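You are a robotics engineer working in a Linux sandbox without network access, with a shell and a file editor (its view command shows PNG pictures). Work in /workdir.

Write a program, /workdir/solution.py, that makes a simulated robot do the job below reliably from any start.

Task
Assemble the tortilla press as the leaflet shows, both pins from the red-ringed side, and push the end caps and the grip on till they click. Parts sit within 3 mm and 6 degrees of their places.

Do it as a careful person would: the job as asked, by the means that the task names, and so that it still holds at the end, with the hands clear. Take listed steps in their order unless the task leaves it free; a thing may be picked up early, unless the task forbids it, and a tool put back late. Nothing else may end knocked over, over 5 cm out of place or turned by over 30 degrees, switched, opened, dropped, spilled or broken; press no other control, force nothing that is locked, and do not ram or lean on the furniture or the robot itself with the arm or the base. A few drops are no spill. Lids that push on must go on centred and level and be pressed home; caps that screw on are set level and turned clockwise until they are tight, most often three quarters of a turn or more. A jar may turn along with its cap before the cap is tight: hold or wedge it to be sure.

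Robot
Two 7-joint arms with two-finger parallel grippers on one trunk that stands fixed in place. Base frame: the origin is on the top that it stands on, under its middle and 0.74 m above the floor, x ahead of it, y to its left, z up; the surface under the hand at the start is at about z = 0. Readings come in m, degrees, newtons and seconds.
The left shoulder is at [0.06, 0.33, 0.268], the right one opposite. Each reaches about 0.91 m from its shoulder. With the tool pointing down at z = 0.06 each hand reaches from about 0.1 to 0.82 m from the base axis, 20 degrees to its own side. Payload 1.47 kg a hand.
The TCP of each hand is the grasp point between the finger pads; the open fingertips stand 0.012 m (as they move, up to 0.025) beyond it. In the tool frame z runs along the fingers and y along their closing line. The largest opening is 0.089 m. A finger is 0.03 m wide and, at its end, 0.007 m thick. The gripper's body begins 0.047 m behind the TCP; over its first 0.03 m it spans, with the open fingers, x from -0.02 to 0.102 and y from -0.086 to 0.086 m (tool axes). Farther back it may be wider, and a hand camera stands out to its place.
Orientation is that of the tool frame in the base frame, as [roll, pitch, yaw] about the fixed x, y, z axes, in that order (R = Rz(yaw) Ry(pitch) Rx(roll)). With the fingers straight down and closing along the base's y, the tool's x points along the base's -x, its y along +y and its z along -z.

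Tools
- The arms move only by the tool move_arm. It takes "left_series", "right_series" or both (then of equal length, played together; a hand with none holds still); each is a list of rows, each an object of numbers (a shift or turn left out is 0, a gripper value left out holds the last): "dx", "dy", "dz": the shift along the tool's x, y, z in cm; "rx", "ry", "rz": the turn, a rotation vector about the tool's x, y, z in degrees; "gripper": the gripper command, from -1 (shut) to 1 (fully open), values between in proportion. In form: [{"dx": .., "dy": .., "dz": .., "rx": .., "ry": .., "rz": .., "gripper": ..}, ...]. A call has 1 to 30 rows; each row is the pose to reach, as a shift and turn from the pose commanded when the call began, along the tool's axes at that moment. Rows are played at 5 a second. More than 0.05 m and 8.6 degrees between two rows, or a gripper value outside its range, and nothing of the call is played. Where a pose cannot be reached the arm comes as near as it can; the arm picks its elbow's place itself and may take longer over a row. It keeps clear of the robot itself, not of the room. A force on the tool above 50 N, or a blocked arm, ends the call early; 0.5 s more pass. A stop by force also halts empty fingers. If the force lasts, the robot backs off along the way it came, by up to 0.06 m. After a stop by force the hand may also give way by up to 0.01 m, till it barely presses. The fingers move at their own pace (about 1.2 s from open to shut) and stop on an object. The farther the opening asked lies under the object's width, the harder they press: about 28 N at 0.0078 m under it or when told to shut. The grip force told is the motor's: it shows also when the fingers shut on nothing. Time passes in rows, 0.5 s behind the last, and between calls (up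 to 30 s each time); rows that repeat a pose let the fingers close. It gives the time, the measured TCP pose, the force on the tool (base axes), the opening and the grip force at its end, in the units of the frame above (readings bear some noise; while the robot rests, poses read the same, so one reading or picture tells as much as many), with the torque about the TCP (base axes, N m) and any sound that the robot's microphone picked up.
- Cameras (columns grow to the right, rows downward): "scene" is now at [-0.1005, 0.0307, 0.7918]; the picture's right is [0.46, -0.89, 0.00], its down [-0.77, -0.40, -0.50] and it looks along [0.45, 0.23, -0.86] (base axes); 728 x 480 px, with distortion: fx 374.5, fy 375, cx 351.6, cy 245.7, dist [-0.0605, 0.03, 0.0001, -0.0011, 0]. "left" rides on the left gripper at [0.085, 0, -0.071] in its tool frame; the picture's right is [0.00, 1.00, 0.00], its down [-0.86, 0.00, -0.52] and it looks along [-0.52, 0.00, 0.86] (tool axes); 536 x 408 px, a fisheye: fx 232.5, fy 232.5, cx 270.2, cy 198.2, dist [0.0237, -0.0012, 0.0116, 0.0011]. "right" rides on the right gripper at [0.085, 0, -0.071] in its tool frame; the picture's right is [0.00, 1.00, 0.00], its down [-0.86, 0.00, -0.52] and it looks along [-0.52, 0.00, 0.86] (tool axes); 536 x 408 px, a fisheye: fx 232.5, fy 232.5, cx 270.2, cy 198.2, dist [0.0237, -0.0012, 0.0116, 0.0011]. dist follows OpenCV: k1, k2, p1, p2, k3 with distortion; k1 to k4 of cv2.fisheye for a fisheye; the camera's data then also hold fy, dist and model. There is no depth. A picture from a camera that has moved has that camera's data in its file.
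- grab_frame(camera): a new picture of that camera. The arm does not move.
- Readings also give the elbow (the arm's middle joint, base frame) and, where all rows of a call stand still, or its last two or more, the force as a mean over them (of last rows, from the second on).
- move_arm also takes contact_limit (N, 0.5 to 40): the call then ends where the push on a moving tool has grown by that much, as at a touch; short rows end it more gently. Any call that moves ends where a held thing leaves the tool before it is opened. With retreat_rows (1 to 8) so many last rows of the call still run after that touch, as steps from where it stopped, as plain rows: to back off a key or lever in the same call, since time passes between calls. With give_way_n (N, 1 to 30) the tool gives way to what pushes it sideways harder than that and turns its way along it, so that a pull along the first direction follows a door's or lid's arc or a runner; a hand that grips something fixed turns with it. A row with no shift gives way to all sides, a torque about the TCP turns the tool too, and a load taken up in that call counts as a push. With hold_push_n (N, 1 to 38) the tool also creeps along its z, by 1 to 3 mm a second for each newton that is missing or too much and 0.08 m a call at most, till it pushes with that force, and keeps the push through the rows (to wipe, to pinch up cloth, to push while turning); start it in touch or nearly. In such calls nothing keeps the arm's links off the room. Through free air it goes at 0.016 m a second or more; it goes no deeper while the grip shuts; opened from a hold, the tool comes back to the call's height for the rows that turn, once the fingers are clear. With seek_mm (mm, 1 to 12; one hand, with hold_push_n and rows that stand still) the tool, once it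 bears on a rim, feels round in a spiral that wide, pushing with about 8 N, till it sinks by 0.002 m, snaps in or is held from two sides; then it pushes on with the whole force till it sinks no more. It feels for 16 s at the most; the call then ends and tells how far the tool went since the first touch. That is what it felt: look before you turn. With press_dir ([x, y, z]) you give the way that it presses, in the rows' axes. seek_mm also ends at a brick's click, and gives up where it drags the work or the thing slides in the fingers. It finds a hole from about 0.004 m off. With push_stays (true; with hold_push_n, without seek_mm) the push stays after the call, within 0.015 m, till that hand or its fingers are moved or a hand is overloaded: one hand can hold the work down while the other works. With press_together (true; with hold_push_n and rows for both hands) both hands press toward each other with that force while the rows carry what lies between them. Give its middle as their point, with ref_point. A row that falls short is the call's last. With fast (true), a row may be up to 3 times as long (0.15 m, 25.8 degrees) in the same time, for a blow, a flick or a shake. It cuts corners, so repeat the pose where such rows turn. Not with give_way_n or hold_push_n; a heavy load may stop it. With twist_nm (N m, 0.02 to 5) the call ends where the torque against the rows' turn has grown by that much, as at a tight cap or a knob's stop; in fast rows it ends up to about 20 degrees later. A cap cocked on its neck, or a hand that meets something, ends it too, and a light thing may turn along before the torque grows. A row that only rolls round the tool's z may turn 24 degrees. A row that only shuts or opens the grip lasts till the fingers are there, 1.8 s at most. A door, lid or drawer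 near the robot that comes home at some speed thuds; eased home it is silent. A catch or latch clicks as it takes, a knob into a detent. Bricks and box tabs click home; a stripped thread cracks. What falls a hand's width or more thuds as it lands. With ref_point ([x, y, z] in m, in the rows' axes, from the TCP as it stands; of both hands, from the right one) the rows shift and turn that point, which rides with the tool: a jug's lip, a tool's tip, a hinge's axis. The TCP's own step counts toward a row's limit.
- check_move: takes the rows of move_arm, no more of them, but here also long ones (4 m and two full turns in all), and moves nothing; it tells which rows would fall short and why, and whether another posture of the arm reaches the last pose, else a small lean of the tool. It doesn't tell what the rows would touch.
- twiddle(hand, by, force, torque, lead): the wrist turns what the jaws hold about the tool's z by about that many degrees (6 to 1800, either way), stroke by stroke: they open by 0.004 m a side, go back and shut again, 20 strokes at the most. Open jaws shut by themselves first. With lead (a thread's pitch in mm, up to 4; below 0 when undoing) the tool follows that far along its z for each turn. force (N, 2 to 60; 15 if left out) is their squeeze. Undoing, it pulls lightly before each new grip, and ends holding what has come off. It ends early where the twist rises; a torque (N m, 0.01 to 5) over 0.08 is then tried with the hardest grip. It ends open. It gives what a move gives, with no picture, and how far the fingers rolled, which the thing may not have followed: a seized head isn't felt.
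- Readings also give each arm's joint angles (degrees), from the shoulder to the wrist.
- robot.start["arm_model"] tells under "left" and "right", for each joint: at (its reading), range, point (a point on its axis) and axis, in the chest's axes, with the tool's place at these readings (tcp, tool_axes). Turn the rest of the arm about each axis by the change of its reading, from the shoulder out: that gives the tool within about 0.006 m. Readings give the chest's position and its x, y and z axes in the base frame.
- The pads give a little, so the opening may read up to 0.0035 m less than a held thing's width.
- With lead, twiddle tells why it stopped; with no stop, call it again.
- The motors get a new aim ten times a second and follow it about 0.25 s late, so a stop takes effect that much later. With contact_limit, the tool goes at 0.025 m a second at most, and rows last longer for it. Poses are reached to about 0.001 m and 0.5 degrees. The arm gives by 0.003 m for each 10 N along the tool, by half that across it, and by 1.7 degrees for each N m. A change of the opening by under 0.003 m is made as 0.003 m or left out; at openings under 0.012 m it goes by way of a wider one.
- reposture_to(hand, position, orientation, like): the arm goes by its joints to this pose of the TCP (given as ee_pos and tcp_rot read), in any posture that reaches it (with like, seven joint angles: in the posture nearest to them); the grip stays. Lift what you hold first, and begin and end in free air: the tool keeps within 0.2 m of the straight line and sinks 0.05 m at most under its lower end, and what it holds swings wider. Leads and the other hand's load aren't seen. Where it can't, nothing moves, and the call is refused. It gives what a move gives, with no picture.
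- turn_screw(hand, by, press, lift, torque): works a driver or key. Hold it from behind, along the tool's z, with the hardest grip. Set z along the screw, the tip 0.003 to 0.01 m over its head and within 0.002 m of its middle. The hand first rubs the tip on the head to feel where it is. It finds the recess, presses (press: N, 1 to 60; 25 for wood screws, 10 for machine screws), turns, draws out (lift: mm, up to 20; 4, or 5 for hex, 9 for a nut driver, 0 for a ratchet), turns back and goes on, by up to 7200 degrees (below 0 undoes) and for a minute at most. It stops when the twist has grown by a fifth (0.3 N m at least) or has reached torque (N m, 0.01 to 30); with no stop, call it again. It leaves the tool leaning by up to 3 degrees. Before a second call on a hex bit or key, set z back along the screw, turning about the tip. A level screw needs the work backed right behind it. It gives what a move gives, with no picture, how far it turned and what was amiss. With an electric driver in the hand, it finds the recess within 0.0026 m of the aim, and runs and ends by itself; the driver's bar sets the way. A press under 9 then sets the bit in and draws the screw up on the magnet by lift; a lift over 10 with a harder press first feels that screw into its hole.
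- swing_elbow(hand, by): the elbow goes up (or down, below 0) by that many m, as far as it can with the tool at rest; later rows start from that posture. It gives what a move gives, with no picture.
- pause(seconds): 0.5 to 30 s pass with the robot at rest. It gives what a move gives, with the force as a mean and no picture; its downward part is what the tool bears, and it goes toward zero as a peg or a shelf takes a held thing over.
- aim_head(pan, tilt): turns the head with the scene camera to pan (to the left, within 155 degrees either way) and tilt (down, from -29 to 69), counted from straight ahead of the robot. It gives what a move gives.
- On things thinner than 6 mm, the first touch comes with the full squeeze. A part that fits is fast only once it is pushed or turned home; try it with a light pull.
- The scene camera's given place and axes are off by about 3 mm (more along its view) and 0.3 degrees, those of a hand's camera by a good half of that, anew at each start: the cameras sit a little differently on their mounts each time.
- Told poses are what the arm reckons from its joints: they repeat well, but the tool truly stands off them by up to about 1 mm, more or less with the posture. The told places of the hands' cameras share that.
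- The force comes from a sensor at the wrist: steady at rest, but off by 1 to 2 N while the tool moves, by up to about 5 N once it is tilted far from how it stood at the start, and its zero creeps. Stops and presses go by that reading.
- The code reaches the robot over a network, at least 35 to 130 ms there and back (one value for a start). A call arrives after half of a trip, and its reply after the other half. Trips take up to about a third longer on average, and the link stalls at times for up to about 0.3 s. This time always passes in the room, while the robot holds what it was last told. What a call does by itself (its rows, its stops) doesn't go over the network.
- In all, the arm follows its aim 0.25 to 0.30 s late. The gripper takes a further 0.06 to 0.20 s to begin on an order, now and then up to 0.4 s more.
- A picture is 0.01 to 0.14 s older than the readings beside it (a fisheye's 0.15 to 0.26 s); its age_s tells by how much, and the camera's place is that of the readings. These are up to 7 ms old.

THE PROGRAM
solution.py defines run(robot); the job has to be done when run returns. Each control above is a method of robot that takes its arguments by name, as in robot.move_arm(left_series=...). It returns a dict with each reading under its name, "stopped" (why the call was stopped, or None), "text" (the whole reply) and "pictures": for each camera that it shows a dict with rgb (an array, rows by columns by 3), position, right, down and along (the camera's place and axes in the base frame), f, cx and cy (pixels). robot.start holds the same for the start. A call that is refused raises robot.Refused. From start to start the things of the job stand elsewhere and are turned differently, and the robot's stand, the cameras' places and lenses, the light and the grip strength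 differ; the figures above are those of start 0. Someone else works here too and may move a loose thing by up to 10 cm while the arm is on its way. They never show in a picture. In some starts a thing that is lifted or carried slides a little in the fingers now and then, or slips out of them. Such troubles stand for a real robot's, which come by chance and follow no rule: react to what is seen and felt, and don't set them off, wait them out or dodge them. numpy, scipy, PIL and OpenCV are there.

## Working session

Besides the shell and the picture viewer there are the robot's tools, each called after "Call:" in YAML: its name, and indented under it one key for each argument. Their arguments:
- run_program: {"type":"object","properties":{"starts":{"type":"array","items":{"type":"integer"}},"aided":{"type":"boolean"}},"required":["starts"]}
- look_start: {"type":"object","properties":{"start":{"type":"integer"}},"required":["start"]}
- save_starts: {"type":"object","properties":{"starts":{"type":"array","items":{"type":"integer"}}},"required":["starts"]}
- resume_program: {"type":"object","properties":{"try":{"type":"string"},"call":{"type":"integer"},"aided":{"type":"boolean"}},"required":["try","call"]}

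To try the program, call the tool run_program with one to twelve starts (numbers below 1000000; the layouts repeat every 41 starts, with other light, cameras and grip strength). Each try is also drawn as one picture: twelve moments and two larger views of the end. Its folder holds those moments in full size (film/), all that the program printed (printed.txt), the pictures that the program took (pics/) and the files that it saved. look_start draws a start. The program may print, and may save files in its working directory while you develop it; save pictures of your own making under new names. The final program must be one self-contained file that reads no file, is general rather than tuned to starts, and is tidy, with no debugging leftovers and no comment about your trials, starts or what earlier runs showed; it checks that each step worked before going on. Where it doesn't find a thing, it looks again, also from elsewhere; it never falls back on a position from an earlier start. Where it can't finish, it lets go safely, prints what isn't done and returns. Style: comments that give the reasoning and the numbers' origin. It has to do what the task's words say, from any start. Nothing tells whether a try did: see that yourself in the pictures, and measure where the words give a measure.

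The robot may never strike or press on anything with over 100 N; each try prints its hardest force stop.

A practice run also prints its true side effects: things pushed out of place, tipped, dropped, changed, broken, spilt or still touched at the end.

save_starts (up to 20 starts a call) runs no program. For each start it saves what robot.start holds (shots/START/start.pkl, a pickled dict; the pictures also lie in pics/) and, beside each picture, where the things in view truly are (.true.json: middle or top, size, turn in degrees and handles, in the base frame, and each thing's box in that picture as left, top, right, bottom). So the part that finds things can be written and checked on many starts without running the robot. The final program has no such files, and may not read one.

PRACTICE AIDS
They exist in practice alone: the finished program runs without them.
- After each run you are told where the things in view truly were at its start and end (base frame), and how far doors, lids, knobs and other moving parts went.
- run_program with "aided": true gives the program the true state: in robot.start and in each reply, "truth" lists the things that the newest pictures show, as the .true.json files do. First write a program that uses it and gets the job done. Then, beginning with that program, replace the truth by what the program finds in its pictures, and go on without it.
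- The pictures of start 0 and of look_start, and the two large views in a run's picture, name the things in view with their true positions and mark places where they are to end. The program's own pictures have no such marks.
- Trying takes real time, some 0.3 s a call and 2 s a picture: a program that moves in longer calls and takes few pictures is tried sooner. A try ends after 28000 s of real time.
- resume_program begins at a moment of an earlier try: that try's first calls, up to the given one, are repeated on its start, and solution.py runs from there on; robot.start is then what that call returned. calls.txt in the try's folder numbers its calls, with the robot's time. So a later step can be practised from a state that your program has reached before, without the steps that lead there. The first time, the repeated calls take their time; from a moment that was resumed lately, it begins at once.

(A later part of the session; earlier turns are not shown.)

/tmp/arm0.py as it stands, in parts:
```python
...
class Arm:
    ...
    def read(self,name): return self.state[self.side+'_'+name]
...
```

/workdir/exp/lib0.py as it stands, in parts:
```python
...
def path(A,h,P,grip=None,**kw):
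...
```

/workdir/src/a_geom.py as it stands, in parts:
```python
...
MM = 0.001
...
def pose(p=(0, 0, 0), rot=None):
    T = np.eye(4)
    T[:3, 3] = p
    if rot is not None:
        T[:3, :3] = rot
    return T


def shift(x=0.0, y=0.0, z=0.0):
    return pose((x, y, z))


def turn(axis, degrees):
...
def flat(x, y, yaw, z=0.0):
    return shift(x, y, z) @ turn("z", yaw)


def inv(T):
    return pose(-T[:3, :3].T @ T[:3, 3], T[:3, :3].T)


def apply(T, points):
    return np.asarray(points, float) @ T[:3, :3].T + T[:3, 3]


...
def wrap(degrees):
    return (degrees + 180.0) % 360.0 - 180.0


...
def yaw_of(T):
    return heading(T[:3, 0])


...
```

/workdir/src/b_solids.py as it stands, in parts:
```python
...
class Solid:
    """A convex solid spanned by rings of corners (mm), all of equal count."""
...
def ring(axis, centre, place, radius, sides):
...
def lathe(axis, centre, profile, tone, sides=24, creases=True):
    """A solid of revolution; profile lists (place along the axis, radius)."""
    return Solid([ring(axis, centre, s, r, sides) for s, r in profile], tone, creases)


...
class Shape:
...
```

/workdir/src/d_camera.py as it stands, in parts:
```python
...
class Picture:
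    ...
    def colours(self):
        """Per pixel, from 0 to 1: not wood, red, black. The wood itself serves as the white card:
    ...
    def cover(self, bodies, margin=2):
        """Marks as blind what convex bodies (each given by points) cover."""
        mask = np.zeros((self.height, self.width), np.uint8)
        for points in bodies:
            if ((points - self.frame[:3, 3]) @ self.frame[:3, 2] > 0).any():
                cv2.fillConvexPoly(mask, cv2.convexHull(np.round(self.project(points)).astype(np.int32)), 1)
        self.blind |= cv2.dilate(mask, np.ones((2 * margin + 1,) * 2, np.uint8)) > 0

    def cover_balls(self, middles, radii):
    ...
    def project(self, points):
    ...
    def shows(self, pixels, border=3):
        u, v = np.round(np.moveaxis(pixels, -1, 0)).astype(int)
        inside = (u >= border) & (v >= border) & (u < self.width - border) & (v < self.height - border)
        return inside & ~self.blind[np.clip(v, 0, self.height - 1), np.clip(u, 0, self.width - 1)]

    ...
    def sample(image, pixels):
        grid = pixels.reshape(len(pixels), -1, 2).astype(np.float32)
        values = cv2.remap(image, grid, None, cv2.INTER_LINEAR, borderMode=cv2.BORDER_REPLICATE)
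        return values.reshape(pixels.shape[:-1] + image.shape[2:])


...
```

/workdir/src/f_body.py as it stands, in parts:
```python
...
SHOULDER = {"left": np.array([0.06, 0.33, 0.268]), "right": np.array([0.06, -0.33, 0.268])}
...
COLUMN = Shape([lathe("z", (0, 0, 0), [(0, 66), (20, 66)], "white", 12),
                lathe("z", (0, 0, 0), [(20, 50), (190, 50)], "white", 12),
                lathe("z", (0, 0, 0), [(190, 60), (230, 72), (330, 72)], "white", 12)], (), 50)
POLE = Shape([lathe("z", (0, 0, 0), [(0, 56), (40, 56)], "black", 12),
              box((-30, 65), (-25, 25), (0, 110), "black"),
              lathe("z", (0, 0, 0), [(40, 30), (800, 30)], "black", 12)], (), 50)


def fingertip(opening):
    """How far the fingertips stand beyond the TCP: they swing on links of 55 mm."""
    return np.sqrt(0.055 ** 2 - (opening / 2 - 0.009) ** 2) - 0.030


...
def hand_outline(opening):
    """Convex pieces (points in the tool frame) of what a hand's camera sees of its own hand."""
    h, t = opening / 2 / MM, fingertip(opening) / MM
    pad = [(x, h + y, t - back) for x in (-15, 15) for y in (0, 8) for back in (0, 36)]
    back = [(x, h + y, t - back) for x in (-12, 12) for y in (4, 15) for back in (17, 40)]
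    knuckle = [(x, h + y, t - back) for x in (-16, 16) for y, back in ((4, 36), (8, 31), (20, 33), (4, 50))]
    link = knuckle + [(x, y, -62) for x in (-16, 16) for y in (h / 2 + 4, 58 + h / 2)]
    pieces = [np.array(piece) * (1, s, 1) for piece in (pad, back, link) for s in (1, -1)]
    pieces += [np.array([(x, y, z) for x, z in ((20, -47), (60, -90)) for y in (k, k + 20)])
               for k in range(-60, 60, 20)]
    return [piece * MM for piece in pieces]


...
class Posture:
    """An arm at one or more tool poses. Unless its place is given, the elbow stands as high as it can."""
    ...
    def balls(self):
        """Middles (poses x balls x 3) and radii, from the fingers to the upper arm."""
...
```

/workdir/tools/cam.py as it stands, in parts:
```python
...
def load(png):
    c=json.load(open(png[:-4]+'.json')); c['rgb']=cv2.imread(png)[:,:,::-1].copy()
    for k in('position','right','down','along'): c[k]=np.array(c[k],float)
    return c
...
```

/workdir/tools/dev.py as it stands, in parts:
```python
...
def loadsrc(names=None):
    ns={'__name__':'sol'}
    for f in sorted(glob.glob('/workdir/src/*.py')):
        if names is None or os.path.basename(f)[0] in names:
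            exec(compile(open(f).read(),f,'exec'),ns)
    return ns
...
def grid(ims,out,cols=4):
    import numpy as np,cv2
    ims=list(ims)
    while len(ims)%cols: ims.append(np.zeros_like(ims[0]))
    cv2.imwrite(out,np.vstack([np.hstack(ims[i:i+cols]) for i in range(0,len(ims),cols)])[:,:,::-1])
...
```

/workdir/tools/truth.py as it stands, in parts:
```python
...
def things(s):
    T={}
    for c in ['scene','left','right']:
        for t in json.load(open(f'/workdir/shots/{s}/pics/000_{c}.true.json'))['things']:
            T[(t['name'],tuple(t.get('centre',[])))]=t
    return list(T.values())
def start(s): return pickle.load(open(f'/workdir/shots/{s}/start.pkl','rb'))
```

```bash
cd /workdir; cat tools/dev.py tools/truth.py tools/meas.py tools/recorder.py tools/mont.py; cat exp/arm0.py; cat layouts.txt | head -60
```

```text
import sys,glob,pickle,json
import os
def loadsrc(names=None):
    ns={'__name__':'sol'}
    for f in sorted(glob.glob('/workdir/src/*.py')):
        if names is None or os.path.basename(f)[0] in names:
            exec(compile(open(f).read(),f,'exec'),ns)
    return ns
def loadpic(png):
    import cv2
    c=json.load(open(png[:-4]+'.json')); c['rgb']=cv2.imread(png)[:,:,::-1].copy(); return c
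def overlay(ns,pic,items,size=480,pad=12,gamma=0.8,box=None):
    import numpy as np,cv2
    E=[ns['Edges'](pic,s,T,3) for s,T in items]
    allp=np.vstack([e.pixels for e in E])
    if box is None:
        if len(allp)==0: return cv2.resize(pic.rgb,(size,size))
        lo,hi=allp.min(0)-pad,allp.max(0)+pad
    else: lo,hi=np.array(box[:2],float),np.array(box[2:],float)
    c=(lo+hi)/2; h=(hi-lo).max()/2; s=size/(2*h)
    M=np.array([[s,0,size/2-s*c[0]],[0,s,size/2-s*c[1]]])
    im=cv2.warpAffine(pic.rgb,M,(size,size),flags=cv2.INTER_CUBIC)
    im=(255*(im/255.)**gamma).astype(np.uint8)
    for e,(sh,T) in zip(E,items):
        if not len(e.pixels): continue
        m=e.pull(T,0.9)[2]
        for p,k in zip(e.pixels,m):
            q=(p*s+M[:,2])
            cv2.circle(im,(int(q[0]*16),int(q[1]*16)),14,(0,255,0) if k>0.4 else (255,0,255),-1,cv2.LINE_AA,4)
    return im
def grid(ims,out,cols=4):
    import numpy as np,cv2
    ims=list(ims)
    while len(ims)%cols: ims.append(np.zeros_like(ims[0]))
    cv2.imwrite(out,np.vstack([np.hstack(ims[i:i+cols]) for i in range(0,len(ims),cols)])[:,:,::-1])
def fitdims(ns,build,d,obs,sig=1.0,iters=3,blur=0.8,verbose=True):
    """obs: list of (picture, pose). Optimise dims d (mm) with poses fixed."""
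    import numpy as np
    d=np.array(d,float); d0=d.copy(); sig=np.ones(len(d))*sig
    for it in range(iters):
        S=build(d); SS=[]
        for i in range(len(d)):
            for e in (1e-3,-1e-3):
                dd=d.copy(); dd[i]+=e; s=build(dd)
                if len(s.points)==len(S.points): break
            SS.append((s,e))
        H=np.diag(1/sig**2); g=-(d-d0)/sig**2
        for pic,T in obs:
            E=ns["Edges"](pic,S,T,int(max(3,2.2*blur)))
            if not len(E.index): continue
            away,w,_=E.pull(T,blur); m0=E.miss(T); J=[]
            for s,e in SS:
                if len(s.points)!=len(S.points): J.append(m0*0); continue
                E.points=s.points[E.index]; J.append((E.miss(T)-m0)/e)
            J=np.array(J).T; H+=(J.T*w)@J; g+=(J.T*w)@away
        d=d+np.linalg.solve(H,g)
    return d,np.sqrt(np.diag(np.linalg.inv(H)))
import json,pickle,numpy as np
def things(s):
    T={}
    for c in ['scene','left','right']:
        for t in json.load(open(f'/workdir/shots/{s}/pics/000_{c}.true.json'))['things']:
            T[(t['name'],tuple(t.get('centre',[])))]=t
    return list(T.values())
def start(s): return pickle.load(open(f'/workdir/shots/{s}/start.pkl','rb'))
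import sys,time; sys.path.insert(0,'/workdir/tools')
from dev import *
ns=loadsrc('abd'); globals().update({k:v for k,v in ns.items() if k!='__name__'})
np.set_printoptions(precision=2,suppress=True,linewidth=200)
CAM=pose((0.085,0,-0.0703),Rotation.from_matrix(np.array([[0,1,0],[-0.8557,0,-0.5175],[-0.5175,0,0.8557]]).T).as_matrix())
C=np.array([85,0,-70.3])
def target(d):
    m=[];N=(1,0,-1)
    for s in(1,-1):
        for seg in ([(-15,s*d[0],-20),(-15,s*d[1],9)],[(-12,s*d[2],11.5),(11,s*d[3],11.5)],[(15,s*47,d[4]),(15,s*50.2,d[4])],
                    [(15,s*d[5],3),(15,s*d[6],10)],[(15,s*d[7],-19),(15,s*d[8],-3)]):
            m+=mark(np.array(seg)-C,N)
    return Shape([],m,spacing=1.0)
T0=shift(*C*MM)
FD=[44.75,44.8,44.7,44.7,11.23,52.2,52.2,53.3,52.6]
def runpics(run):
    f=[x for x in sorted(glob.glob(f'/workdir/runs/{run}/pics/*.png')) if '/000_' not in x]
    D={x.split('/')[-1][:3]:(x[-9:-4].strip('_'),loadpic(x)) for x in f}
    out={}
    for h in('left','right'):
        P=[Picture(d,CAM) for hh,d in D.values() if hh==h][:8]
        if not P: continue
        F=Fit(target(FD),T0,P,[2,2,2,.05,.05,.05],16)
        corr=inv(CAM)@inv(F.pose@inv(T0))@CAM
        print(h,F.pose[:3,3]*1000-C,F.score)
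        for k,(hh,d) in D.items():
            if hh==h:
                p=Picture(d); p.frame=p.frame@corr; p.hand=h
                p.blind[225:,90:200]=p.blind[225:,340:450]=p.blind[320:]=True
                yy,xx=np.mgrid[:408,:536]; p.blind|=np.hypot(xx-270,yy-198)>262; out[int(k)]=p
    return out

def solve(build,d,T,pics,spread,names,sig=2.0):
    d=np.array(d,float)
    T=Fit(build(d),T,pics,spread,10).pose; obs=[(p,T) for p in pics]
    for blur in (3,2,2,1.4,1.4,1,1,0.8,0.8):
        d,e=fitdims(ns,build,d,obs,sig=sig,iters=2,blur=blur)
        S=build(d); F=Fit(S,T,pics,spread,4); T=F.pose
        if blur<2: obs=[(p,Fit(S,T,[p],[.15,.15,.15,.03,.03,.03],4).pose) for p in pics]
        else: obs=[(p,T) for p in pics]
    print(T[:3,3]*1000,yaw_of(T),F.score); print(' '.join(f'{n}={v:.1f}' for n,v in zip(names.split(','),d)))
    print(np.array([(o[1][:3,3]-T[:3,3])*1000 for o in obs]).T)
    return S,obs


class _Recorder:
    def __init__(self, robot):
        self._robot, self.start, self.Refused = robot, robot.start, robot.Refused
        self._log = [("start", {}, robot.start)]

    def __getattr__(self, name):
        def call(**kw):
            try:
                reply = getattr(self._robot, name)(**kw)
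            except self.Refused as e:
                self._log.append((name, kw, {"refused": str(e)}))
                raise
            self._log.append((name, kw, reply))
            return reply
        return call


_run = run


def run(robot):
    import pickle
    np.set_printoptions(precision=4, suppress=True, linewidth=200)
    rec = _Recorder(robot)
    try:
        _run(rec)
    finally:
        with open("log.pkl", "wb") as f:
            pickle.dump(rec._log, f)
import sys,glob
from PIL import Image,ImageDraw
def mont(files,out,cols=3,crop=(118,20,418,260),s=2.2,rot=True):
    w,h=int((crop[2]-crop[0])*s),int((crop[3]-crop[1])*s)
    W=Image.new('RGB',(w*cols,h*((len(files)+cols-1)//cols)))
    for i,f in enumerate(files):
        im=Image.open(f).convert('RGB').crop(crop).resize((w,h),Image.LANCZOS)
        if rot: im=im.rotate(180)
        ImageDraw.Draw(im).text((4,4),f.split('/')[-1],fill=(255,255,0))
        W.paste(im,((i%cols)*w,(i//cols)*h))
    W.save(out)


FLIP = turn("x", 180)
ARM_FOOT = {"left": np.array([0.06, 0.33]), "right": np.array([0.06, -0.33])}
OPEN=0.0889
def tip(w): return np.sqrt(0.055**2-(w/2-0.009)**2)-0.030
def upright(p,yaw,lean=0): return pose(p)@turn('z',yaw)@turn('y',lean)@FLIP
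class Arm:
    def __init__(self,robot,side,state):
        self.robot,self.side,self.state=robot,side,state
    def read(self,name): return self.state[self.side+'_'+name]
    @property
    def pose(self): return pose(self.read('ee_pos'),Rotation.from_euler('xyz',self.read('tcp_rot'),degrees=True).as_matrix())
    @property
    def force(self): return np.array(self.read('wrist_force'))
    def rows(self,poses,opening=None):
        here=inv(self.pose); rows=[]
        for T in poses:
            D=here@T
            row=dict(zip(('dx','dy','dz','rx','ry','rz'),map(float,(*(100*D[:3,3]),*np.degrees(rotvec(D))))))
            if opening is not None: row['gripper']=float(np.clip(2*opening/OPEN-1,-1,1))
            rows.append(row)
        return rows
    def follow(self,poses,opening=None,**kw):
        for k in range(0,len(poses),30):
            r=self.robot.move_arm(**{self.side+'_series':self.rows(poses[k:k+30],opening)},**kw)
            self.state.update(r)
            if r['stopped']: print('STOP',r['stopped']); break
        return r
    def steps(self,A,B,step=0.035,angle=7):
        d,a=gap(A,B); n=int(max(1,np.ceil(d/step),np.ceil(a/angle)))
        return [blend(A,B,i/n) for i in range(1,n+1)]
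    def line(self,T,step=0.03,opening=None,hold=1,**kw): return self.follow(self.steps(self.pose,T,step)+[T]*hold,opening,**kw)
    def settle(self,T):
        for _ in range(3):
            d,a=gap(self.pose,T)
            if d<0.00025 and a<0.2: break
            self.line(T)
    def grip(self,opening):
        r=self.follow([self.pose],opening); r=self.follow([self.pose]*2); return self.read('opening')
    def polar(self,T):
        z=-T[:3,2]; ax=np.cross([0,0,1],z); lean=unit(ax)*np.arccos(np.clip(z[2],-1,1))
        v=T[:2,3]-ARM_FOOT[self.side]; a=heading(v)
        return np.array([np.linalg.norm(v),a,T[2,3],wrap(yaw_of(from_rotvec(-lean)@T[:3,:3])-a),lean[0],lean[1]])
    def unpolar(self,q):
        a=np.radians(q[1]); p=(*(ARM_FOOT[self.side]+q[0]*np.array([np.cos(a),np.sin(a)])),q[2])
        return pose(p,from_rotvec([q[4],q[5],0]))@turn('z',q[1]+q[3])@FLIP
    def travel(self,T,z=0.14,opening=None):
        a,b=self.polar(self.pose),self.polar(T)
        j7=self.read('joint angles')[6]*(-1 if self.side=='right' else 1); a[3]+=360*round((j7-a[3])/360)
        a2,b2=a.copy(),b.copy(); a2[2]=max(a[2],z); b2[2]=max(b[2],z); P=[self.pose]
        for u,v in((a,a2),(a2,b2),(b2,b)):
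            if np.allclose(u,v): continue
            n=int(max(1,abs(v[3]+v[1]-u[3]-u[1])/7,np.hypot(v[0]-u[0],np.radians(v[1]-u[1])*max(u[0],v[0]))/0.035)+1)
            for i in range(1,n+1): P+=self.steps(P[-1],self.unpolar(u+(v-u)*i/n))
        r=self.follow(P[1:]+[T],opening); self.settle(T)
        d,a=gap(self.pose,T)
        if d>0.001 or a>1: print('off',self.side,d,a,self.read('joint angles'))
        return r
    def say(self,tag,r=None):
        print(tag,self.side,np.round(self.pose[:3,3]*1000,1),'F',self.force,'T',self.read('ft_torque'),'w',self.read('opening'),self.read('grasp_force'),{k:v for k,v in (r or {}).items() if k not in('text','truth','pictures','time_s','chest position','chest axes','head pan, tilt') and not k.startswith(('left','right')) and v})
    def snap(self):
        return self.robot.grab_frame(camera=self.side)
== 0 [0.3312, 0.4973, 0.3604] [0.3899, 0.0366, 0.3205] [27.3, 59.7] [0.0002, 0.0001, 0.268] [-0.1005  0.0307  0.7918] [0.06, 0.33, 0.0]
    end cap [0.185, -0.05, 0.01] [0.021, 0.021, 0.018] -69.0 87
    end cap [0.393, -0.125, 0.01] [0.021, 0.021, 0.018] -118.0 87
    leaflet [0.645, 0.292, 0.133] [0.42, 0.193, 0.265] -92.0 0
    lever grip [0.416, 0.666, 0.011] [0.023, 0.023, 0.075] -70.0 89
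    pin rest [0.555, -0.004, 0.011] [0.05, 0.1, 0.022] -101.0 0
    press lever [0.352, 0.607, 0.008] [0.012, 0.016, 0.242] -90.0 90
    press liner [0.331, 0.042, 0.011] [0.192, 0.159, 0.022] -176.0 0
    press pin [0.525, -0.005, 0.02] [0.02, 0.02, 0.077] -11.0 90
    press pin [0.583, -0.016, 0.02] [0.02, 0.02, 0.077] 169.0 90
    pressing plate [0.391, 0.467, 0.013] [0.168, 0.208, 0.026] -179.0 0
    tortilla press base [0.356, 0.252, 0.036] [0.176, 0.251, 0.072] -88.0 0
== 1 [0.4611, 0.0431, 0.2577] [0.4702, -0.4664, 0.2872] [-3.2, 62.8] [-0.0001, -0.0, 0.268] [-0.0967 -0.0034  0.7884] [0.06, 0.33, 0.0]
    end cap [0.414, -0.424, 0.01] [0.021, 0.021, 0.018] -79.0 87
    end cap [0.614, -0.477, 0.01] [0.021, 0.021, 0.018] -32.0 87
    leaflet [0.573, 0.087, 0.133] [0.42, 0.193, 0.265] -42.0 0
    lever grip [0.053, 0.19, 0.011] [0.023, 0.023, 0.075] -27.0 89
    pin rest [0.654, -0.332, 0.011] [0.05, 0.1, 0.022] -60.0 0
    press lever [0.146, 0.127, 0.008] [0.012, 0.016, 0.242] -50.0 90
    press liner [0.529, -0.263, 0.011] [0.192, 0.159, 0.022] -135.0 0
    press pin [0.631, -0.353, 0.02] [0.02, 0.02, 0.077] 30.0 90
    press pin [0.683, -0.323, 0.02] [0.02, 0.02, 0.077] -150.0 90
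    pressing plate [0.168, -0.044, 0.013] [0.168, 0.208, 0.026] -42.0 0
    tortilla press base [0.396, -0.132, 0.036] [0.176, 0.251, 0.072] -43.0 0
== 2 [0.4621, -0.0271, 0.3385] [0.4702, -0.4568, 0.3154] [-9.3, 58.7] [-0.0001, 0.0001, 0.268] [-0.0927 -0.011   0.7932] [0.06, 0.33, 0.0]
    end cap [0.205, -0.358, 0.01] [0.021, 0.021, 0.018] -59.0 87
    end cap [0.221, -0.502, 0.01] [0.021, 0.021, 0.018] -80.0 87
    leaflet [0.664, -0.151, 0.133] [0.42, 0.193, 0.265] -91.0 0
    lever grip [0.322, 0.216, 0.011] [0.023, 0.023, 0.075] -75.0 89
    pin rest [0.453, -0.516, 0.011] [0.05, 0.1, 0.022] -124.0 0
    press lever [0.506, 0.208, 0.008] [0.012, 0.016, 0.242] -92.0 90
    press liner [0.369, -0.363, 0.011] [0.192, 0.159, 0.022] 177.0 0
    press pin [0.425, -0.505, 0.02] [0.02, 0.02, 0.077] -34.0 90
    press pin [0.473, -0.538, 0.02] [0.02, 0.02, 0.077] 146.0 90
    pressing plate [0.434, 0.072, 0.013] [0.168, 0.208, 0.026] -98.0 0
    tortilla press base [0.376, -0.168, 0.036] [0.176, 0.251, 0.072] -89.0 0
== 3 [0.3894, -0.0373, 0.3373] [0.0679, -0.7306, 0.2596] [-28.3, 63.5] [-0.0001, -0.0001, 0.2682] [-0.105  -0.0297  0.7876] [0.06, 0.33, 0.0]
    end cap [0.112, -0.623, 0.01] [0.021, 0.021, 0.018] -107.0 87
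    end cap [0.171, -0.605, 0.01] [0.021, 0.021, 0.018] -88.0 87
    leaflet [0.566, -0.113, 0.133] [0.42, 0.193, 0.265] -90.0 0
    lever grip [0.387, 0.162, 0.011] [0.023, 0.023, 0.075] -98.0 89
    pin rest [0.349, -0.61, 0.011] [0.05, 0.1, 0.022] -78.0 0
    press lever [0.244, 0.103, 0.008] [0.012, 0.016, 0.242] -82.0 90
    press liner [0.306, -0.454, 0.011] [0.192, 0.159, 0.022] 180.0 0
    press pin [0.321, -0.622, 0.02] [0.02, 0.02, 0.077] 12.0 90
    press pin [0.379, -0.61, 0.02] [0.02, 0.02, 0.077] -168.0 90
    pressing plate [0.245, -0.045, 0.013] [0.168, 0.208, 0.026] 78.0 0
   ? {'name': 'stove front left knob', 'centre': [0.086, -0.985, 0.117], 'handles': [[0.086, -0.985, 0.117]], 'moves': 'turns', 'axis': [-1.0, 0.0, 0.0], 'pivot': [0.1, -0.985, 0.117], 'now': 180.0, 'shut_open': [180.0, 0.0], 'box': [57, 160, 89, 196]}
    tortilla press base [0.308, -0.265, 0.036] [0.176, 0.251, 0.072] -91.0 0
== 4 [0.0682, 0.7305, 0.3437] [0.4905, 0.0128, 0.2875] [21.9, 60.2] [-0.0002, 0.0002, 0.268] [-0.0984  0.0248  0.7913] [0.06, 0.33, 0.0]
    end cap [0.23, -0.15, 0.01] [0.021, 0.021, 0.018] -91.0 87
    end cap [0.294, -0.083, 0.01] [0.021, 0.021, 0.018] -111.0 87
    leaflet [0.555, 0.183, 0.133] [0.42, 0.193, 0.265] -88.0 0
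    lever grip [0.292, 0.709, 0.011] [0.023, 0.023, 0.075] -107.0 89
    pin rest [0.355, -0.147, 0.011] [0.05, 0.1, 0.022] -87.0 0
    press lever [0.331, 0.606, 0.008] [0.012, 0.016, 0.242] -95.0 90
    press liner [0.289, 0.04, 0.011] [0.192, 0.159, 0.022] -180.0 0
    press pin [0.326, -0.155, 0.02] [0.02, 0.02, 0.077] 3.0 90
    press pin [0.384, -0.152, 0.02] [0.02, 0.02, 0.077] -177.0 90
    pressing plate [0.235, 0.46, 0.013] [0.168, 0.208, 0.026] -79.0 0
```

```bash
cd /workdir; cat exp/e3.py; echo ------; cat exp/e4.py; echo -----; cat exp/e5.py; echo -----; cat exp/e6.py; echo ----; cat exp/e7.py; ls runs; ls runs/012_start22 runs/007_start22
```

```text
def run(robot):
    S=dict(robot.start); L,R=Arm(robot,'left',S),Arm(robot,'right',S)
    B=flat(.4402,-.1614,-89.6)
    # liner
    T=flat(.4430,-.3634,-177.0); G=upright((.102,0,.005+tip(.026)),0)
    G=G@turn('z',180)
    R.travel(moved(T@G,(0,0,.05)),opening=0.045); R.line(T@G); R.settle(T@G); R.say('at liner'); R.grip(0); R.say('gripped')
    R.line(moved(T@G,(0,0,.06))); R.say('lifted',robot.pause(seconds=0.5)); R.snap()
    P=B@shift(0,0,.022)@G
    R.travel(moved(P,(0,0,.015)),z=0.11); R.snap()
    r=R.line(moved(P,(0,0,-.003)),step=0.002,contact_limit=3); R.say('down',r); print(P[:3,3])
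    R.grip(0.045); R.line(moved(P,(0,0,.1))); R.snap()
    R.travel(upright((.35,-.5,.2),-90))
    # plate
    T=flat(.45125,.0473,-98.6); G=upright((0,-.008,.007+tip(.014)),90)
    L.travel(moved(T@G,(0,0,.05)),opening=0.04); L.line(T@G); L.settle(T@G); L.say('at plate'); L.grip(0); L.say('gripped')
    L.line(moved(T@G,(0,0,.06))); S.update(robot.pause(seconds=0.5)); L.say('lifted'); L.snap()
    P=B@shift(0,0,.0255)@G
    L.travel(moved(P,(0,0,.03)),z=0.12); L.snap()
    r=L.line(moved(P,(0,0,-.003)),step=0.002,contact_limit=4); L.say('down',r); print(P[:3,3])
    L.grip(0.04); L.line(moved(P,(0,0,.1))); L.snap()
    L.travel(upright((.35,.3,.2),90))
    # pin
    T=flat(.4159,-.5610,-68.0,.0195); G=upright((.0175,0,-.010+tip(.02)),0)
    R.travel(moved(T@G,(0,0,.05)),opening=0.035); R.line(T@G); R.settle(T@G); R.say('at pin'); R.grip(0); R.say('gripped')
    R.line(moved(T@G,(0,0,.06))); R.snap()
    H=lambda x:B@shift(x,-.115,.038)@G
    R.travel(H(.0227+.060+.008)); R.snap()
    for x in np.arange(.085,.019,-.005):
        r=R.line(H(x),step=0.002,contact_limit=8); R.say(f'pin {x:.3f}',r)
        if r['stopped']: break
    R.snap()
    print(r['text'])
------

def run(robot):
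    S=dict(robot.start); S.update(robot.pause(seconds=0.5)); L,R=Arm(robot,'left',S),Arm(robot,'right',S)
    B=flat(.4402,-.1614,-89.6)
    R.grip(0.035); R.line(moved(R.pose,(0,0,.07)))
    # cap, no backing
    T=flat(.2924,-.3911,-113.5,.010); G=upright((-.017,0,-.007+tip(.02)),180)
    R.travel(moved(T@G,(0,0,.05)),opening=0.035); R.snap(); R.line(T@G); R.settle(T@G); R.say('at cap'); R.grip(0); R.say('gripped')
    R.line(moved(T@G,(0,0,.06))); R.snap()
    H=lambda x:B@shift(x,-.115,.0385)@G
    R.travel(H(-.045)); R.snap()
    for x in np.arange(-.040,-.0195,.0015):
        r=R.line(H(x),step=0.001,hold=2); R.say(f'cap {x:.4f}',r)
        if r['stopped']: break
    R.snap()
    print(r['text'])
    R.grip(0.035); R.line(moved(R.pose,(0,0,.05))); r=R.snap()
    for t in r['truth']: print(t)
-----

def run(robot):
    S=dict(robot.start); S.update(robot.pause(seconds=0.5)); L,R=Arm(robot,'left',S),Arm(robot,'right',S)
    B=flat(.4402,-.1632,-89.2)
    G=B@upright((.0025,-.115,.038-.008+tip(.083)),90)
    R.travel(moved(G,(0,0,.04)),opening=OPEN,z=0.1); R.snap(); r=R.line(G,step=0.005,contact_limit=4); R.say('at',r); R.snap()
    r=R.follow([R.pose],0); R.say('sq',r); print(r['text'])
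    r=R.follow([R.pose]*3,0); R.say('sq',r); R.snap()
    R.grip(OPEN); R.line(moved(R.pose,(0,0,.05))); r=R.snap()
    for t in r['truth']: print(t)
    # lever
    T=flat(.4305,.1954,-90,.008); G=upright((0,-.075,-.005+tip(.012)),90)
    R.travel(upright((.35,-.5,.2),-90))
    L.travel(moved(T@G,(0,0,.05)),opening=0.035); L.snap(); L.line(T@G); L.settle(T@G); L.say('at lever'); L.grip(0); L.say('gripped')
    L.line(moved(T@G,(0,0,.09))); S.update(robot.pause(seconds=0.5)); L.say('lifted'); L.snap()
    P=B@shift(0,.115,.061)@G
    L.travel(moved(P,(0,0,.03)),z=0.12); L.snap()
    for z in np.arange(.006,-.002,-.001):
        r=L.line(moved(P,(0,0,z)),step=0.003,hold=2); L.say(f'lever {z:.4f}',r)
        if L.force[2]>4: break
    L.snap(); L.grip(0.035); L.line(moved(P,(0,0,.05))); r=L.snap()
    for t in r['truth']: print(t)
-----

def run(robot):
    S=dict(robot.start); S.update(robot.pause(seconds=0.5)); L,R=Arm(robot,'left',S),Arm(robot,'right',S)
    B=flat(.4402,-.1632,-89.2)
    Tg=flat(.3544,.2827,13.4,.011); Gg=upright((-.045,0,-.008+tip(.022)),180)
    L.travel(moved(Tg@Gg,(0,0,.05)),opening=0.04)
    T=flat(.4711,-.5392,-68.6,.0195); G=upright((.0175,0,-.010+tip(.02)),0)
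    R.travel(moved(T@G,(0,0,.05)),opening=0.035); R.line(T@G); R.say('at pin'); R.grip(0); R.say('gripped')
    R.line(moved(T@G,(0,0,.06)))
    H=lambda x:B@shift(x,.115,.0615)@G
    R.travel(H(.0227+.060+.008)); R.snap()
    for x in np.arange(.085,.019,-.005):
        r=R.line(H(x),step=0.002,contact_limit=8); R.say(f'pin {x:.3f}',r)
        if r['stopped']: break
    R.grip(0.035); R.line(moved(R.pose,(0,0,.07))); R.snap()
    # hold the lever
    K=B@upright((0,.07,.062-.006+tip(.012)),0)@turn('z',90)
    R.travel(moved(K,(0,0,.04)),opening=0.035,z=0.13); R.snap(); R.line(K); R.grip(0); R.say('holding')
    L.snap(); L.line(Tg@Gg); L.grip(0); L.say('gripped'); L.line(moved(Tg@Gg,(0,0,.09))); L.snap()
    H=lambda y:B@shift(0,y,.062)@turn('z',90)@Gg
    L.travel(H(-.127),z=0.12); L.snap(); robot.grab_frame(camera='scene')
    for y in list(np.arange(-.12,-.07,.005))+list(np.arange(-.07,-.048,.001)):
        r=L.line(H(y),step=0.002,hold=2); L.say(f'grip {y:.4f}',r); print('      R',R.force)
        if r['stopped'] or abs(L.force[0])>30: break
    L.snap(); print(r['text'])
    L.grip(0.04); L.line(moved(L.pose,(0,0,.07))); r=L.snap()
    for t in r['truth']: print(t)
----

def run(robot):
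    S=dict(robot.start); S.update(robot.pause(seconds=0.5)); L,R=Arm(robot,'left',S),Arm(robot,'right',S)
    L.line(moved(L.pose,(-.05,.15,0)))
    L.travel(upright((.35,.45,.2),120))
    R.grip(0.05); R.line(moved(R.pose,(0,0,.05)))
    B=flat(.443,-.163,-90); K=upright((0,.115,.061-.008+tip(.08)),-90)
    R.travel(moved(B@K,(0,0,.04)),opening=OPEN,z=0.1); R.line(B@K); R.grip(0); R.say('ears')
    B2=flat(.36,-.02,-135)
    for s in np.arange(.1,1.01,.1):
        r=R.follow(R.steps(R.pose,blend(B,B2,s)@K,step=0.008,angle=2)); R.say('drag',r)
    R.grip(OPEN); R.line(moved(R.pose,(0,0,.06))); R.snap()
    R.travel(upright((.35,-.5,.2),-90))
    print(robot.check_move(left_series=L.rows([upright((.2,.33,.03),0),upright((.15,.25,.03),0),upright((.15,.1,.03),0),upright((.05,.1,.03),0),upright((.3,-.5,.2),0)])))
002_start1
005_start16
006_start22
007_start22
008_start22
009_start22
010_start22
011_start22
012_start22
runs/007_start22:
calls.txt
film
film.png
log.pkl
pics
printed.txt
solution.py

runs/012_start22:
calls.txt
film
film.png
log.pkl
pics
printed.txt
solution.py
```

View /workdir/start0/pics/000_scene.png

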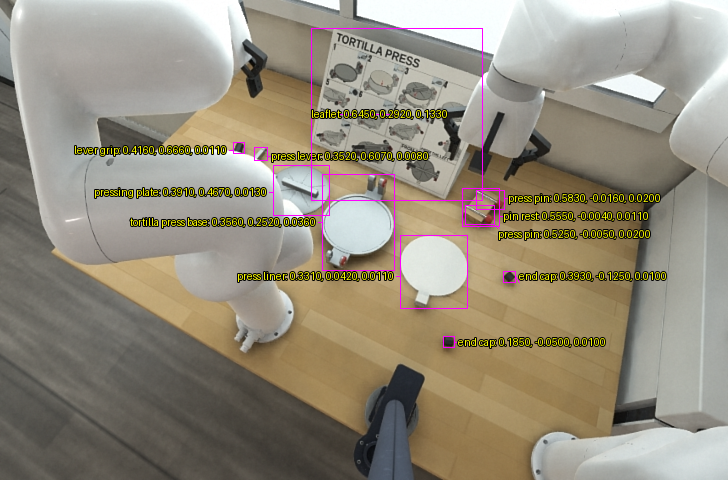

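```bash
cd /workdir; export OMP_NUM_THREADS=1 OPENBLAS_NUM_THREADS=1
python3 - <<'E'
import pickle,numpy as np
for run in ['007_start22','010_start22','011_start22']:
    L=pickle.load(open(f'runs/{run}/log.pkl','rb'))
    print(run,len(L))
    last=None
    for n,kw,r in L:
        if n=='move_arm':
            side='left' if 'left_series' in kw else 'right'
            if len(kw[side+'_series'])>9: print(side,len(kw[side+'_series']),r[side+'_ee_pos'],r[side+'_joint angles'],r['time_s'])
print({k:(v if k not in('pictures','text','truth') else type(v)) for k,v in L[-1][2].items()})
r=[r for n,kw,r in L if n=='grab_frame'][-1]; print(r.keys(), r['truth'][:3])
E
cat runs/012_start22/printed.txt | cut -c1-260 | head -30
```

```text
007_start22 84
right 30 [0.3401, -0.3684, 0.0797] [-13.3, -20.9, 6.3, 165.3, 3.8, 35.6, -13.4] 6.7
right 18 [0.4411, -0.2624, 0.0681] [6.3, 1.2, 3.6, 145.9, 0.1, 32.6, -80.6] 23.7
right 11 [0.4416, -0.2636, 0.0541] [6.3, 3.7, 3.6, 145.9, -0.5, 30.5, -80.2] 29.5
right 27 [0.3492, -0.5007, 0.1998] [-32.5, -24.5, 1.8, 145.5, 1.0, 59.0, 58.5] 39.7
left 28 [0.4434, 0.0483, 0.0819] [31.6, 13.6, 4.8, 126.2, -2.0, 40.3, 29.2] 49.3
left 12 [0.4327, -0.1617, 0.0881] [48.0, 36.7, 6.1, 89.2, -4.7, 54.1, 56.0] 61.9
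left 18 [0.4321, -0.1611, 0.0609] [48.0, 39.3, 6.0, 89.7, -4.7, 51.5, 56.0] 69.2
left 19 [0.3488, 0.2997, 0.2003] [17.9, -35.5, -10.7, 152.6, -7.2, 62.6, 102.6] 77.7
right 19 [0.3262, -0.2693, 0.0538] [-10.9, -18.6, 28.1, 167.7, 17.8, 30.2, 89.9] 99.0
010_start22 96
left 29 [0.3103, 0.2725, 0.0771] [33.3, -29.0, -25.1, 169.9, -19.3, 38.1, -140.2] 255.5
right 11 [0.4778, -0.555, 0.0836] [-15.8, 13.4, -12.6, 126.5, 4.3, 40.4, 37.1] 261.5
right 14 [0.556, -0.2691, 0.0761] [8.1, 17.9, -1.1, 121.1, 0.6, 40.8, 95.6] 273.2
right 30 [0.5212, -0.1699, 0.1336] [-2.1, 10.9, 21.9, 121.0, -5.1, 48.9, -95.6] 307.9
right 12 [0.5097, -0.162, 0.121] [-6.9, 11.3, 28.1, 123.4, -6.9, 46.8, -155.2] 311.1
left 22 [0.2691, -0.1659, 0.0768] [68.1, 24.0, -1.0, 111.7, 0.4, 44.2, -112.1] 329.2
011_start22 4
left 30 [0.3551, -0.1609, 0.1014] [33.0, 30.7, 30.3, 101.8, -19.5, 52.0, -106.5] 385.8
ears right [ 560.4 -168.1   70.1] F [ 2.2 -6.8  2.2] T [-0.21, -0.07, -0.12] w 0.0477 27.3 {}
drag right [ 552.7 -156.5   70.1] F [ 8.9 -4.1  1.2] T [-0.5, -0.19, 0.01] w 0.0468 24.7 {}
drag right [ 539.8 -152.4   70.2] F [ 8.2 -4.   2.9] T [-0.12, -0.01, 0.09] w 0.0459 27.9 {}
drag right [ 531.8 -147.4   69.9] F [10.9 -7.   5.8] T [-0.12, 0.02, 0.49] w 0.0453 25.1 {}
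drag right [ 519.6 -141.9   69.3] F [ 9.4 -7.8  8. ] T [-0.1, 0.06, 0.65] w 0.0447 24.4 {}
drag right [ 508.8 -137.4   68.7] F [ 12.3 -13.3  11.3] T [-0.46, 0.0, 0.9] w 0.0447 25.4 {}
drag right [ 495.6 -128.5   68.3] F [ 11.5 -10.3   7.6] T [-0.31, 0.13, 0.64] w 0.0453 25.3 {}
STOP stopped in row 3 (right hand): the held thing left the tool; the commanded pose is now the measured one
drag right [ 479.8 -123.    65.8] F [ 0.1 -0.8  0.3] T [0.06, -0.08, 0.16] w 0.0165 27.8 {'stopped': 'stopped in row 3 (right hand): the held thing left the tool; the commanded pose is now the measured one', 'stopped in row 3 (right hand)': 'the held thing lef
drag right [ 471.4 -119.1   66.1] F [ 4.6 -4.6 -4.7] T [0.26, -0.18, 0.39] w 0.0165 27.8 {}
STOP stopped in row 3 (right hand): the held thing left the tool; the commanded pose is now the measured one
drag right [ 459.7 -109.5   72.6] F [ 0.9 -0.3 -0.2] T [-0.05, -0.05, 0.01] w 0.0 22.4 {'stopped': 'stopped in row 3 (right hand): the held thing left the tool; the commanded pose is now the measured one', 'stopped in row 3 (right hand)': 'the held thing left 
drag right [ 449.2 -105.2   73.1] F [10.6 -8.5  6.3] T [-0.25, -0.26, -0.06] w 0.0 22.3 {}
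{'stopped': None, 'text': 'left hand would fall short: row 1, 2, 3, 4, 5 (row 1: joint 2, 4 at its end (1 is at the shoulder); short by 0.043 m and 20.0 degrees; no clear posture reaches the last pose from here)', 'left hand would fall short': 'row 1, 2, 3, 4,Traceback (most recent call last):
  File "<stdin>", line 9, in <module>
KeyError: 'left_ee_pos'
```

```bash
cd /workdir; export OMP_NUM_THREADS=1 OPENBLAS_NUM_THREADS=1
python3 - <<'E'
import re
s=open('src/f_body.py').read()
old=s[s.index('POLE = Shape('):s.index('\n\n\ndef fingertip')]
new='''POLE = Shape([lathe("z", (0, 0, 0), [(0, 56), (40, 56)], "black", 12),
              box((-130, 65), (-25, 25), (0, 100), "black"),
              Solid([ring("z", (x, 0, 0), z, 30, 12) for x, z in ((0, 40), (-150, 700))], "black")], (), 50)'''
s=s.replace(old,new)
s=s.replace('''for y in (h / 2 + 4, 58 + h / 2)]''','''for y in (h / 2 + 4, 44 + h / 2)]''')
open('src/f_body.py','w').write(s)
E
cat > src/e_search.py <<'E'


# ----------------------------------------------------------------------------
# Searching: the pictures are laid onto the table and compared with each thing's footprint
# ----------------------------------------------------------------------------

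NOT_WOOD, RED, BLACK = range(3)


class Plan:
    """What the pictures show of a level plane, seen from above. `frame` is its middle."""

    def __init__(self, pictures, frame, half, cell=3 * MM):
        self.frame, self.cell = frame, cell
        x, y = np.meshgrid(*(np.arange(-int(h / cell), int(h / cell) + 1) * cell for h in half))
        self.points = apply(frame, np.stack([x, y, 0 * x], -1))
        total, weights = np.zeros(x.shape + (3,), np.float32), np.zeros(x.shape, np.float32)
        for picture in pictures:
            pixels, rays = picture.project(self.points), picture.frame[:3, 3] - self.points
            # The picture that has the most pixels for a spot decides it almost alone.
            density = picture.focal[0] ** 2 * rays[..., 2] / np.linalg.norm(rays, axis=-1) ** 3
            weight = (density * MM ** 2) ** 3 * picture.shows(pixels)
            total += weight[..., None] * picture.sample(picture.colours, pixels)
            weights += weight
        self.seen = weights > 0
        self.colours = total / np.maximum(weights, 1e-30)[..., None]

    def footprint(self, shape, T, size, tone=None):
        """The cells that a shape at T (in the plan's axes) covers, with its origin in the middle."""
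        mask = np.zeros((2 * size + 1,) * 2, np.uint8)
        for solid in shape.solids:
            if tone in (None, solid.tone):
                corners = solid.corners @ T[:2, :3].T / self.cell + size
                cv2.fillConvexPoly(mask, cv2.convexHull(np.round(16 * corners).astype(np.int32)), 1, shift=4)
        return mask

    def matches(self, shape, channel, allowed, count, step):
        """The likeliest places of a shape: where its colour fills its footprint and not the fringe
        around it. Gives (score, x, y, yaws), with the better yaws first."""
        size = int(np.abs(shape.corners[:, :2]).max() * 1.05 / self.cell) + 8
        yaws, scores = np.arange(0, 360, step), []
        for yaw in yaws:
            inside = self.footprint(shape, turn("z", yaw), size, "red" if channel == RED else None)
            fringe = cv2.dilate(inside, np.ones((9, 9), np.uint8)) - cv2.dilate(inside, np.ones((3, 3), np.uint8))
            kernel = (inside / inside.sum() - fringe / fringe.sum()).astype(np.float32)
            scores.append(cv2.filter2D(self.colours[..., channel], -1, kernel, borderType=cv2.BORDER_CONSTANT))
        scores = np.array(scores)
        best, found = np.where(allowed, scores.max(0), -1), []
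        for _ in range(count):
            row, column = np.unravel_index(best.argmax(), best.shape)
            by_yaw = scores[:, row, column]
            peaks = np.flatnonzero((by_yaw >= np.roll(by_yaw, 1)) & (by_yaw >= np.roll(by_yaw, -1)))
            found.append((float(best[row, column]), *self.points[row, column, :2],
                          yaws[peaks[np.argsort(-by_yaw[peaks])]] + yaw_of(self.frame)))
            apart = max(0.02, 0.5 * (shape.high - shape.low)[:2].min())
            best[np.linalg.norm(self.points - self.points[row, column], axis=-1) < apart] = -1
        return found


class Table:
    """The top, as the smallest rectangle round the largest stretch of wood."""

    def __init__(self, pictures):
        plan = Plan(pictures, shift(0.3, 0, 0), (0.9, 1.2), 5 * MM)
        wood = cv2.morphologyEx((plan.seen & (plan.colours[..., NOT_WOOD] < 0.3)).astype(np.uint8),
                                cv2.MORPH_OPEN, np.ones((5, 5), np.uint8))
        labels, count = ndimage.label(wood | ~plan.seen & (ndimage.distance_transform_edt(1 - wood) < 20))
        main = (labels == 1 + np.argmax(ndimage.sum(wood, labels, np.arange(1, count + 1)))) & (wood > 0)
        middle, size, angle = cv2.minAreaRect(plan.points[main][:, :2].astype(np.float32))
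        self.frame, self.half = flat(*middle, angle), np.array(size) / 2

    def inside(self, points):
        """How far the points are from the nearest edge (below 0 beyond it)."""
        return np.min(self.half - np.abs(apply(inv(self.frame), points)[..., :2]), -1)


def find_leaflet(pictures, table):
    """Its lower edge is the only long straight border of the wood inside the table."""
    plan = Plan(pictures, table.frame, table.half, 5 * MM)
    strip, fits = Shape([box((-210, 210), (-25, 25), (0, 1), "white")], (), 500), []
    for _, x, y, yaws in plan.matches(strip, NOT_WOOD, table.inside(plan.points) > 0.09, 4, 3):
        for yaw in (yaws[0], yaws[0] + 180):
            T = flat(x, y, yaw) @ shift(0, 0.072, 0)
            if T[:2, 1] @ (x, y) > 0:
                fits.append(Fit(LEAFLET, T, pictures, (20, 20, 0, 0, 0, 5), 16))
    return max(fits, key=lambda fit: fit.score)
E
cat > /tmp/t1.py <<'E'
import sys,time; sys.path.insert(0,'/workdir/tools')
from dev import *
import truth
ns=loadsrc('abcdef'); globals().update({k:v for k,v in ns.items() if k!='__name__'})
np.set_printoptions(precision=3,suppress=True,linewidth=200)
def tool(S,side): return pose(S[side+'_ee_pos'],Rotation.from_euler('xyz',S[side+'_tcp_rot'],degrees=True).as_matrix())
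def pics(S):
    out=[]
    for c,d in S['pictures'].items():
        p=Picture(d)
        for side in('left','right'):
            T=tool(S,side); m,r=Posture(side,T,S[side+'_opening'],S[side+'_elbow']).balls()
            if side==c:
                p.cover([apply(T,x) for x in hand_outline(S[side+'_opening'])]); p.cover_balls(m[0,-6:],r[-6:])
            else: p.cover_balls(m[0],r)
            p.cover([apply(shift(*SHOULDER[side][:2]),s.corners) for s in COLUMN.solids])
        p.cover([s.corners for s in POLE.solids])
        out.append(p)
    return out
if __name__=='__main__':
  ims=[]
  for s in range(41):
    S=truth.start(s); P=pics(S); t=time.time()
    tb=Table(P); F=find_leaflet(P,tb)
    L=[x for x in truth.things(s) if x['name']=='leaflet'][0]
    print(s,tb.frame[:2,3],round(yaw_of(tb.frame)),tb.half*2,'leaflet',(F.pose[:2,3]-L['centre'][:2])*1000,round(wrap(yaw_of(F.pose)-L['yaw']),1) if 'yaw' in L else L,round(F.score,2),round(time.time()-t,1))
E
python3 -c "
import sys; sys.path.insert(0,'tools'); import truth; print(truth.things(0)[0])"; python3 /tmp/t1.py
```

```text
{'name': 'tortilla press base', 'centre': [0.356, 0.252, 0.036], 'size': [0.176, 0.251, 0.072], 'yaw': -88.0, 'tilt': 0, 'foot_top_z': [0.0, 0.072], 'box': [338, 21, 450, 188]}
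0 [0.373 0.248] 0 [0.859 1.3  ] leaflet [-0.174 -1.738] -1.1 0.59 1.1
1 [ 0.37  -0.133] 45 [0.852 1.298] leaflet [1.805 4.023] 1.3 0.62 0.8
2 [ 0.372 -0.153] 0 [0.855 1.295] leaflet [ 2.736 -1.988] 0.2 0.68 0.8
3 [ 0.272 -0.255] 90 [1.3   0.855] leaflet [ 7.441 -0.053] -0.2 0.7 0.7
4 [0.271 0.254] 90 [1.296 0.854] leaflet [ 0.888 -0.731] 0.2 0.68 0.9
5 [ 0.373 -0.252] 90 [1.305 0.855] leaflet [ 1.717 -3.216] 0.6 0.67 0.9
6 [ 0.267 -0.255] 90 [1.29  0.865] leaflet [ 1.794 -6.467] 1.6 0.63 1.2
7 [0.27  0.252] 90 [1.295 0.85 ] leaflet [2.484 1.094] 0.6 0.59 0.9
8 [ 0.363 -0.159] 1 [0.867 1.307] leaflet [ 1.366 -2.104] 0.5 0.62 0.7
9 [ 0.273 -0.249] 90 [1.298 0.849] leaflet [9.727 0.707] -0.1 0.59 0.7
10 [0.27 0.25] 0 [0.85 1.29] leaflet [ 0.046 -1.935] -0.1 0.67 0.7
11 [0.27  0.245] 1 [0.853 1.298] leaflet [ 1.175 -3.743] -0.8 0.56 0.8
12 [ 0.317 -0.202] 90 [1.305 0.845] leaflet [ 3.279 -2.397] 1.2 0.56 0.7
13 [0.267 0.251] 89 [1.296 0.865] leaflet [ 1.34  -0.399] -0.6 0.65 0.7
14 [ 0.365 -0.256] 90 [1.312 0.857] leaflet [ 1.212 -0.966] -0.1 0.68 0.8
15 [ 0.372 -0.29 ] 0 [0.855 1.56 ] leaflet [3.063 0.229] -0.4 0.59 0.8
16 [ 0.366 -0.097] 0 [0.854 1.604] leaflet [ -58.217 -647.174] -86.0 0.58 0.7
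17 [ 0.368 -0.135] 45 [0.849 1.299] leaflet [ 2.414 -4.837] -0.6 0.63 0.8
18 [0.272 0.247] 90 [1.305 0.855] leaflet [10.679 -1.122] 0.1 0.56 0.7
19 [0.267 0.247] 90 [1.285 0.845] leaflet [ 2.869 -1.908] -0.4 0.72 0.8
20 [ 0.218 -0.202] 90 [1.315 0.855] leaflet [7.099 2.994] 2.8 0.54 0.8
21 [ 0.373 -0.135] 45 [0.844 1.299] leaflet [ 0.212 -0.369] -0.4 0.71 0.8
22 [ 0.368 -0.154] 0 [0.86  1.308] leaflet [ 4.294 -1.758] 0.2 0.72 0.7
23 [0.264 0.25 ] 90 [1.304 0.857] leaflet [-0.998 -3.313] 0.1 0.6 0.8
24 [0.272 0.255] 90 [1.31  0.855] leaflet [0.019 1.989] 0.3 0.58 0.8
25 [ 0.369 -0.131] 45 [0.852 1.301] leaflet [ 2.563 -0.151] -0.6 0.61 0.7
26 [0.272 0.247] 0 [0.855 1.295] leaflet [ 3.878 -4.145] -0.0 0.65 0.7
27 [0.386 0.149] 45 [1.245 0.852] leaflet [0.045 0.629] -0.2 0.62 0.7
28 [ 0.372 -0.128] 45 [0.855 1.309] leaflet [ 0.924 -1.213] 0.0 0.63 0.8
29 [ 0.37  -0.152] 90 [1.285 0.85 ] leaflet [1.514 1.01 ] 0.3 0.59 0.7
30 [ 0.37  -0.205] 45 [0.856 1.301] leaflet [11.321  4.988] 0.8 0.47 0.8
31 [ 0.37  -0.251] 89 [1.301 0.85 ] leaflet [ 0.695 -0.659] 0.2 0.66 0.8
32 [ 0.372 -0.15 ] 0 [0.855 1.3  ] leaflet [4.539 1.679] 1.3 0.56 0.9
33 [0.265 0.245] 0 [0.85 1.3 ] leaflet [2.751 0.874] -0.3 0.59 0.9
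34 [ 0.369 -0.15 ] 90 [1.302 0.857] leaflet [3.5   2.093] 0.2 0.68 0.7
35 [ 0.37  -0.255] 90 [1.3  0.86] leaflet [ 5.862 -1.846] 0.8 0.69 0.8
36 [ 0.373 -0.251] 90 [1.302 0.858] leaflet [ 8.094 -0.253] 1.7 0.62 0.7
37 [ 0.369 -0.155] 90 [1.306 0.849] leaflet [3.458 0.309] 0.3 0.77 0.8
38 [0.272 0.247] 90 [1.295 0.855] leaflet [ 8.693 -1.864] -0.5 0.6 0.7
39 [0.267 0.252] 90 [1.295 0.845] leaflet [-0.505 -0.788] 0.2 0.71 0.8
40 [ 0.372 -0.05 ] 0 [0.865 1.3  ] leaflet [ 3.519 -0.229] 0.2 0.7 0.7
```

```bash
cd /workdir; export OMP_NUM_THREADS=1 OPENBLAS_NUM_THREADS=1
cat > /tmp/t2.py <<'E'
import sys; sys.path.insert(0,'/tmp')
from t1 import *
ims=[]
for s in (15,16):
    S=truth.start(s); P=pics(S)
    plan=Plan(P,shift(.3,0,0),(.9,1.2),5*MM)
    im=(plan.colours*255).astype(np.uint8); im[~plan.seen]=(60,60,60)
    row=[cv2.resize(np.ascontiguousarray(im.transpose(1,0,2)[::-1,::-1]),(400,300))]
    for p in P:
        a=p.rgb.copy(); a[p.blind]=a[p.blind]//2+np.array([0,0,60],np.uint8); row.append(cv2.resize(a,(400,300)))
    ims+=row
grid(ims,'pics/t.png',4)
E
python3 /tmp/t2.py
```

```text
(no output)
```

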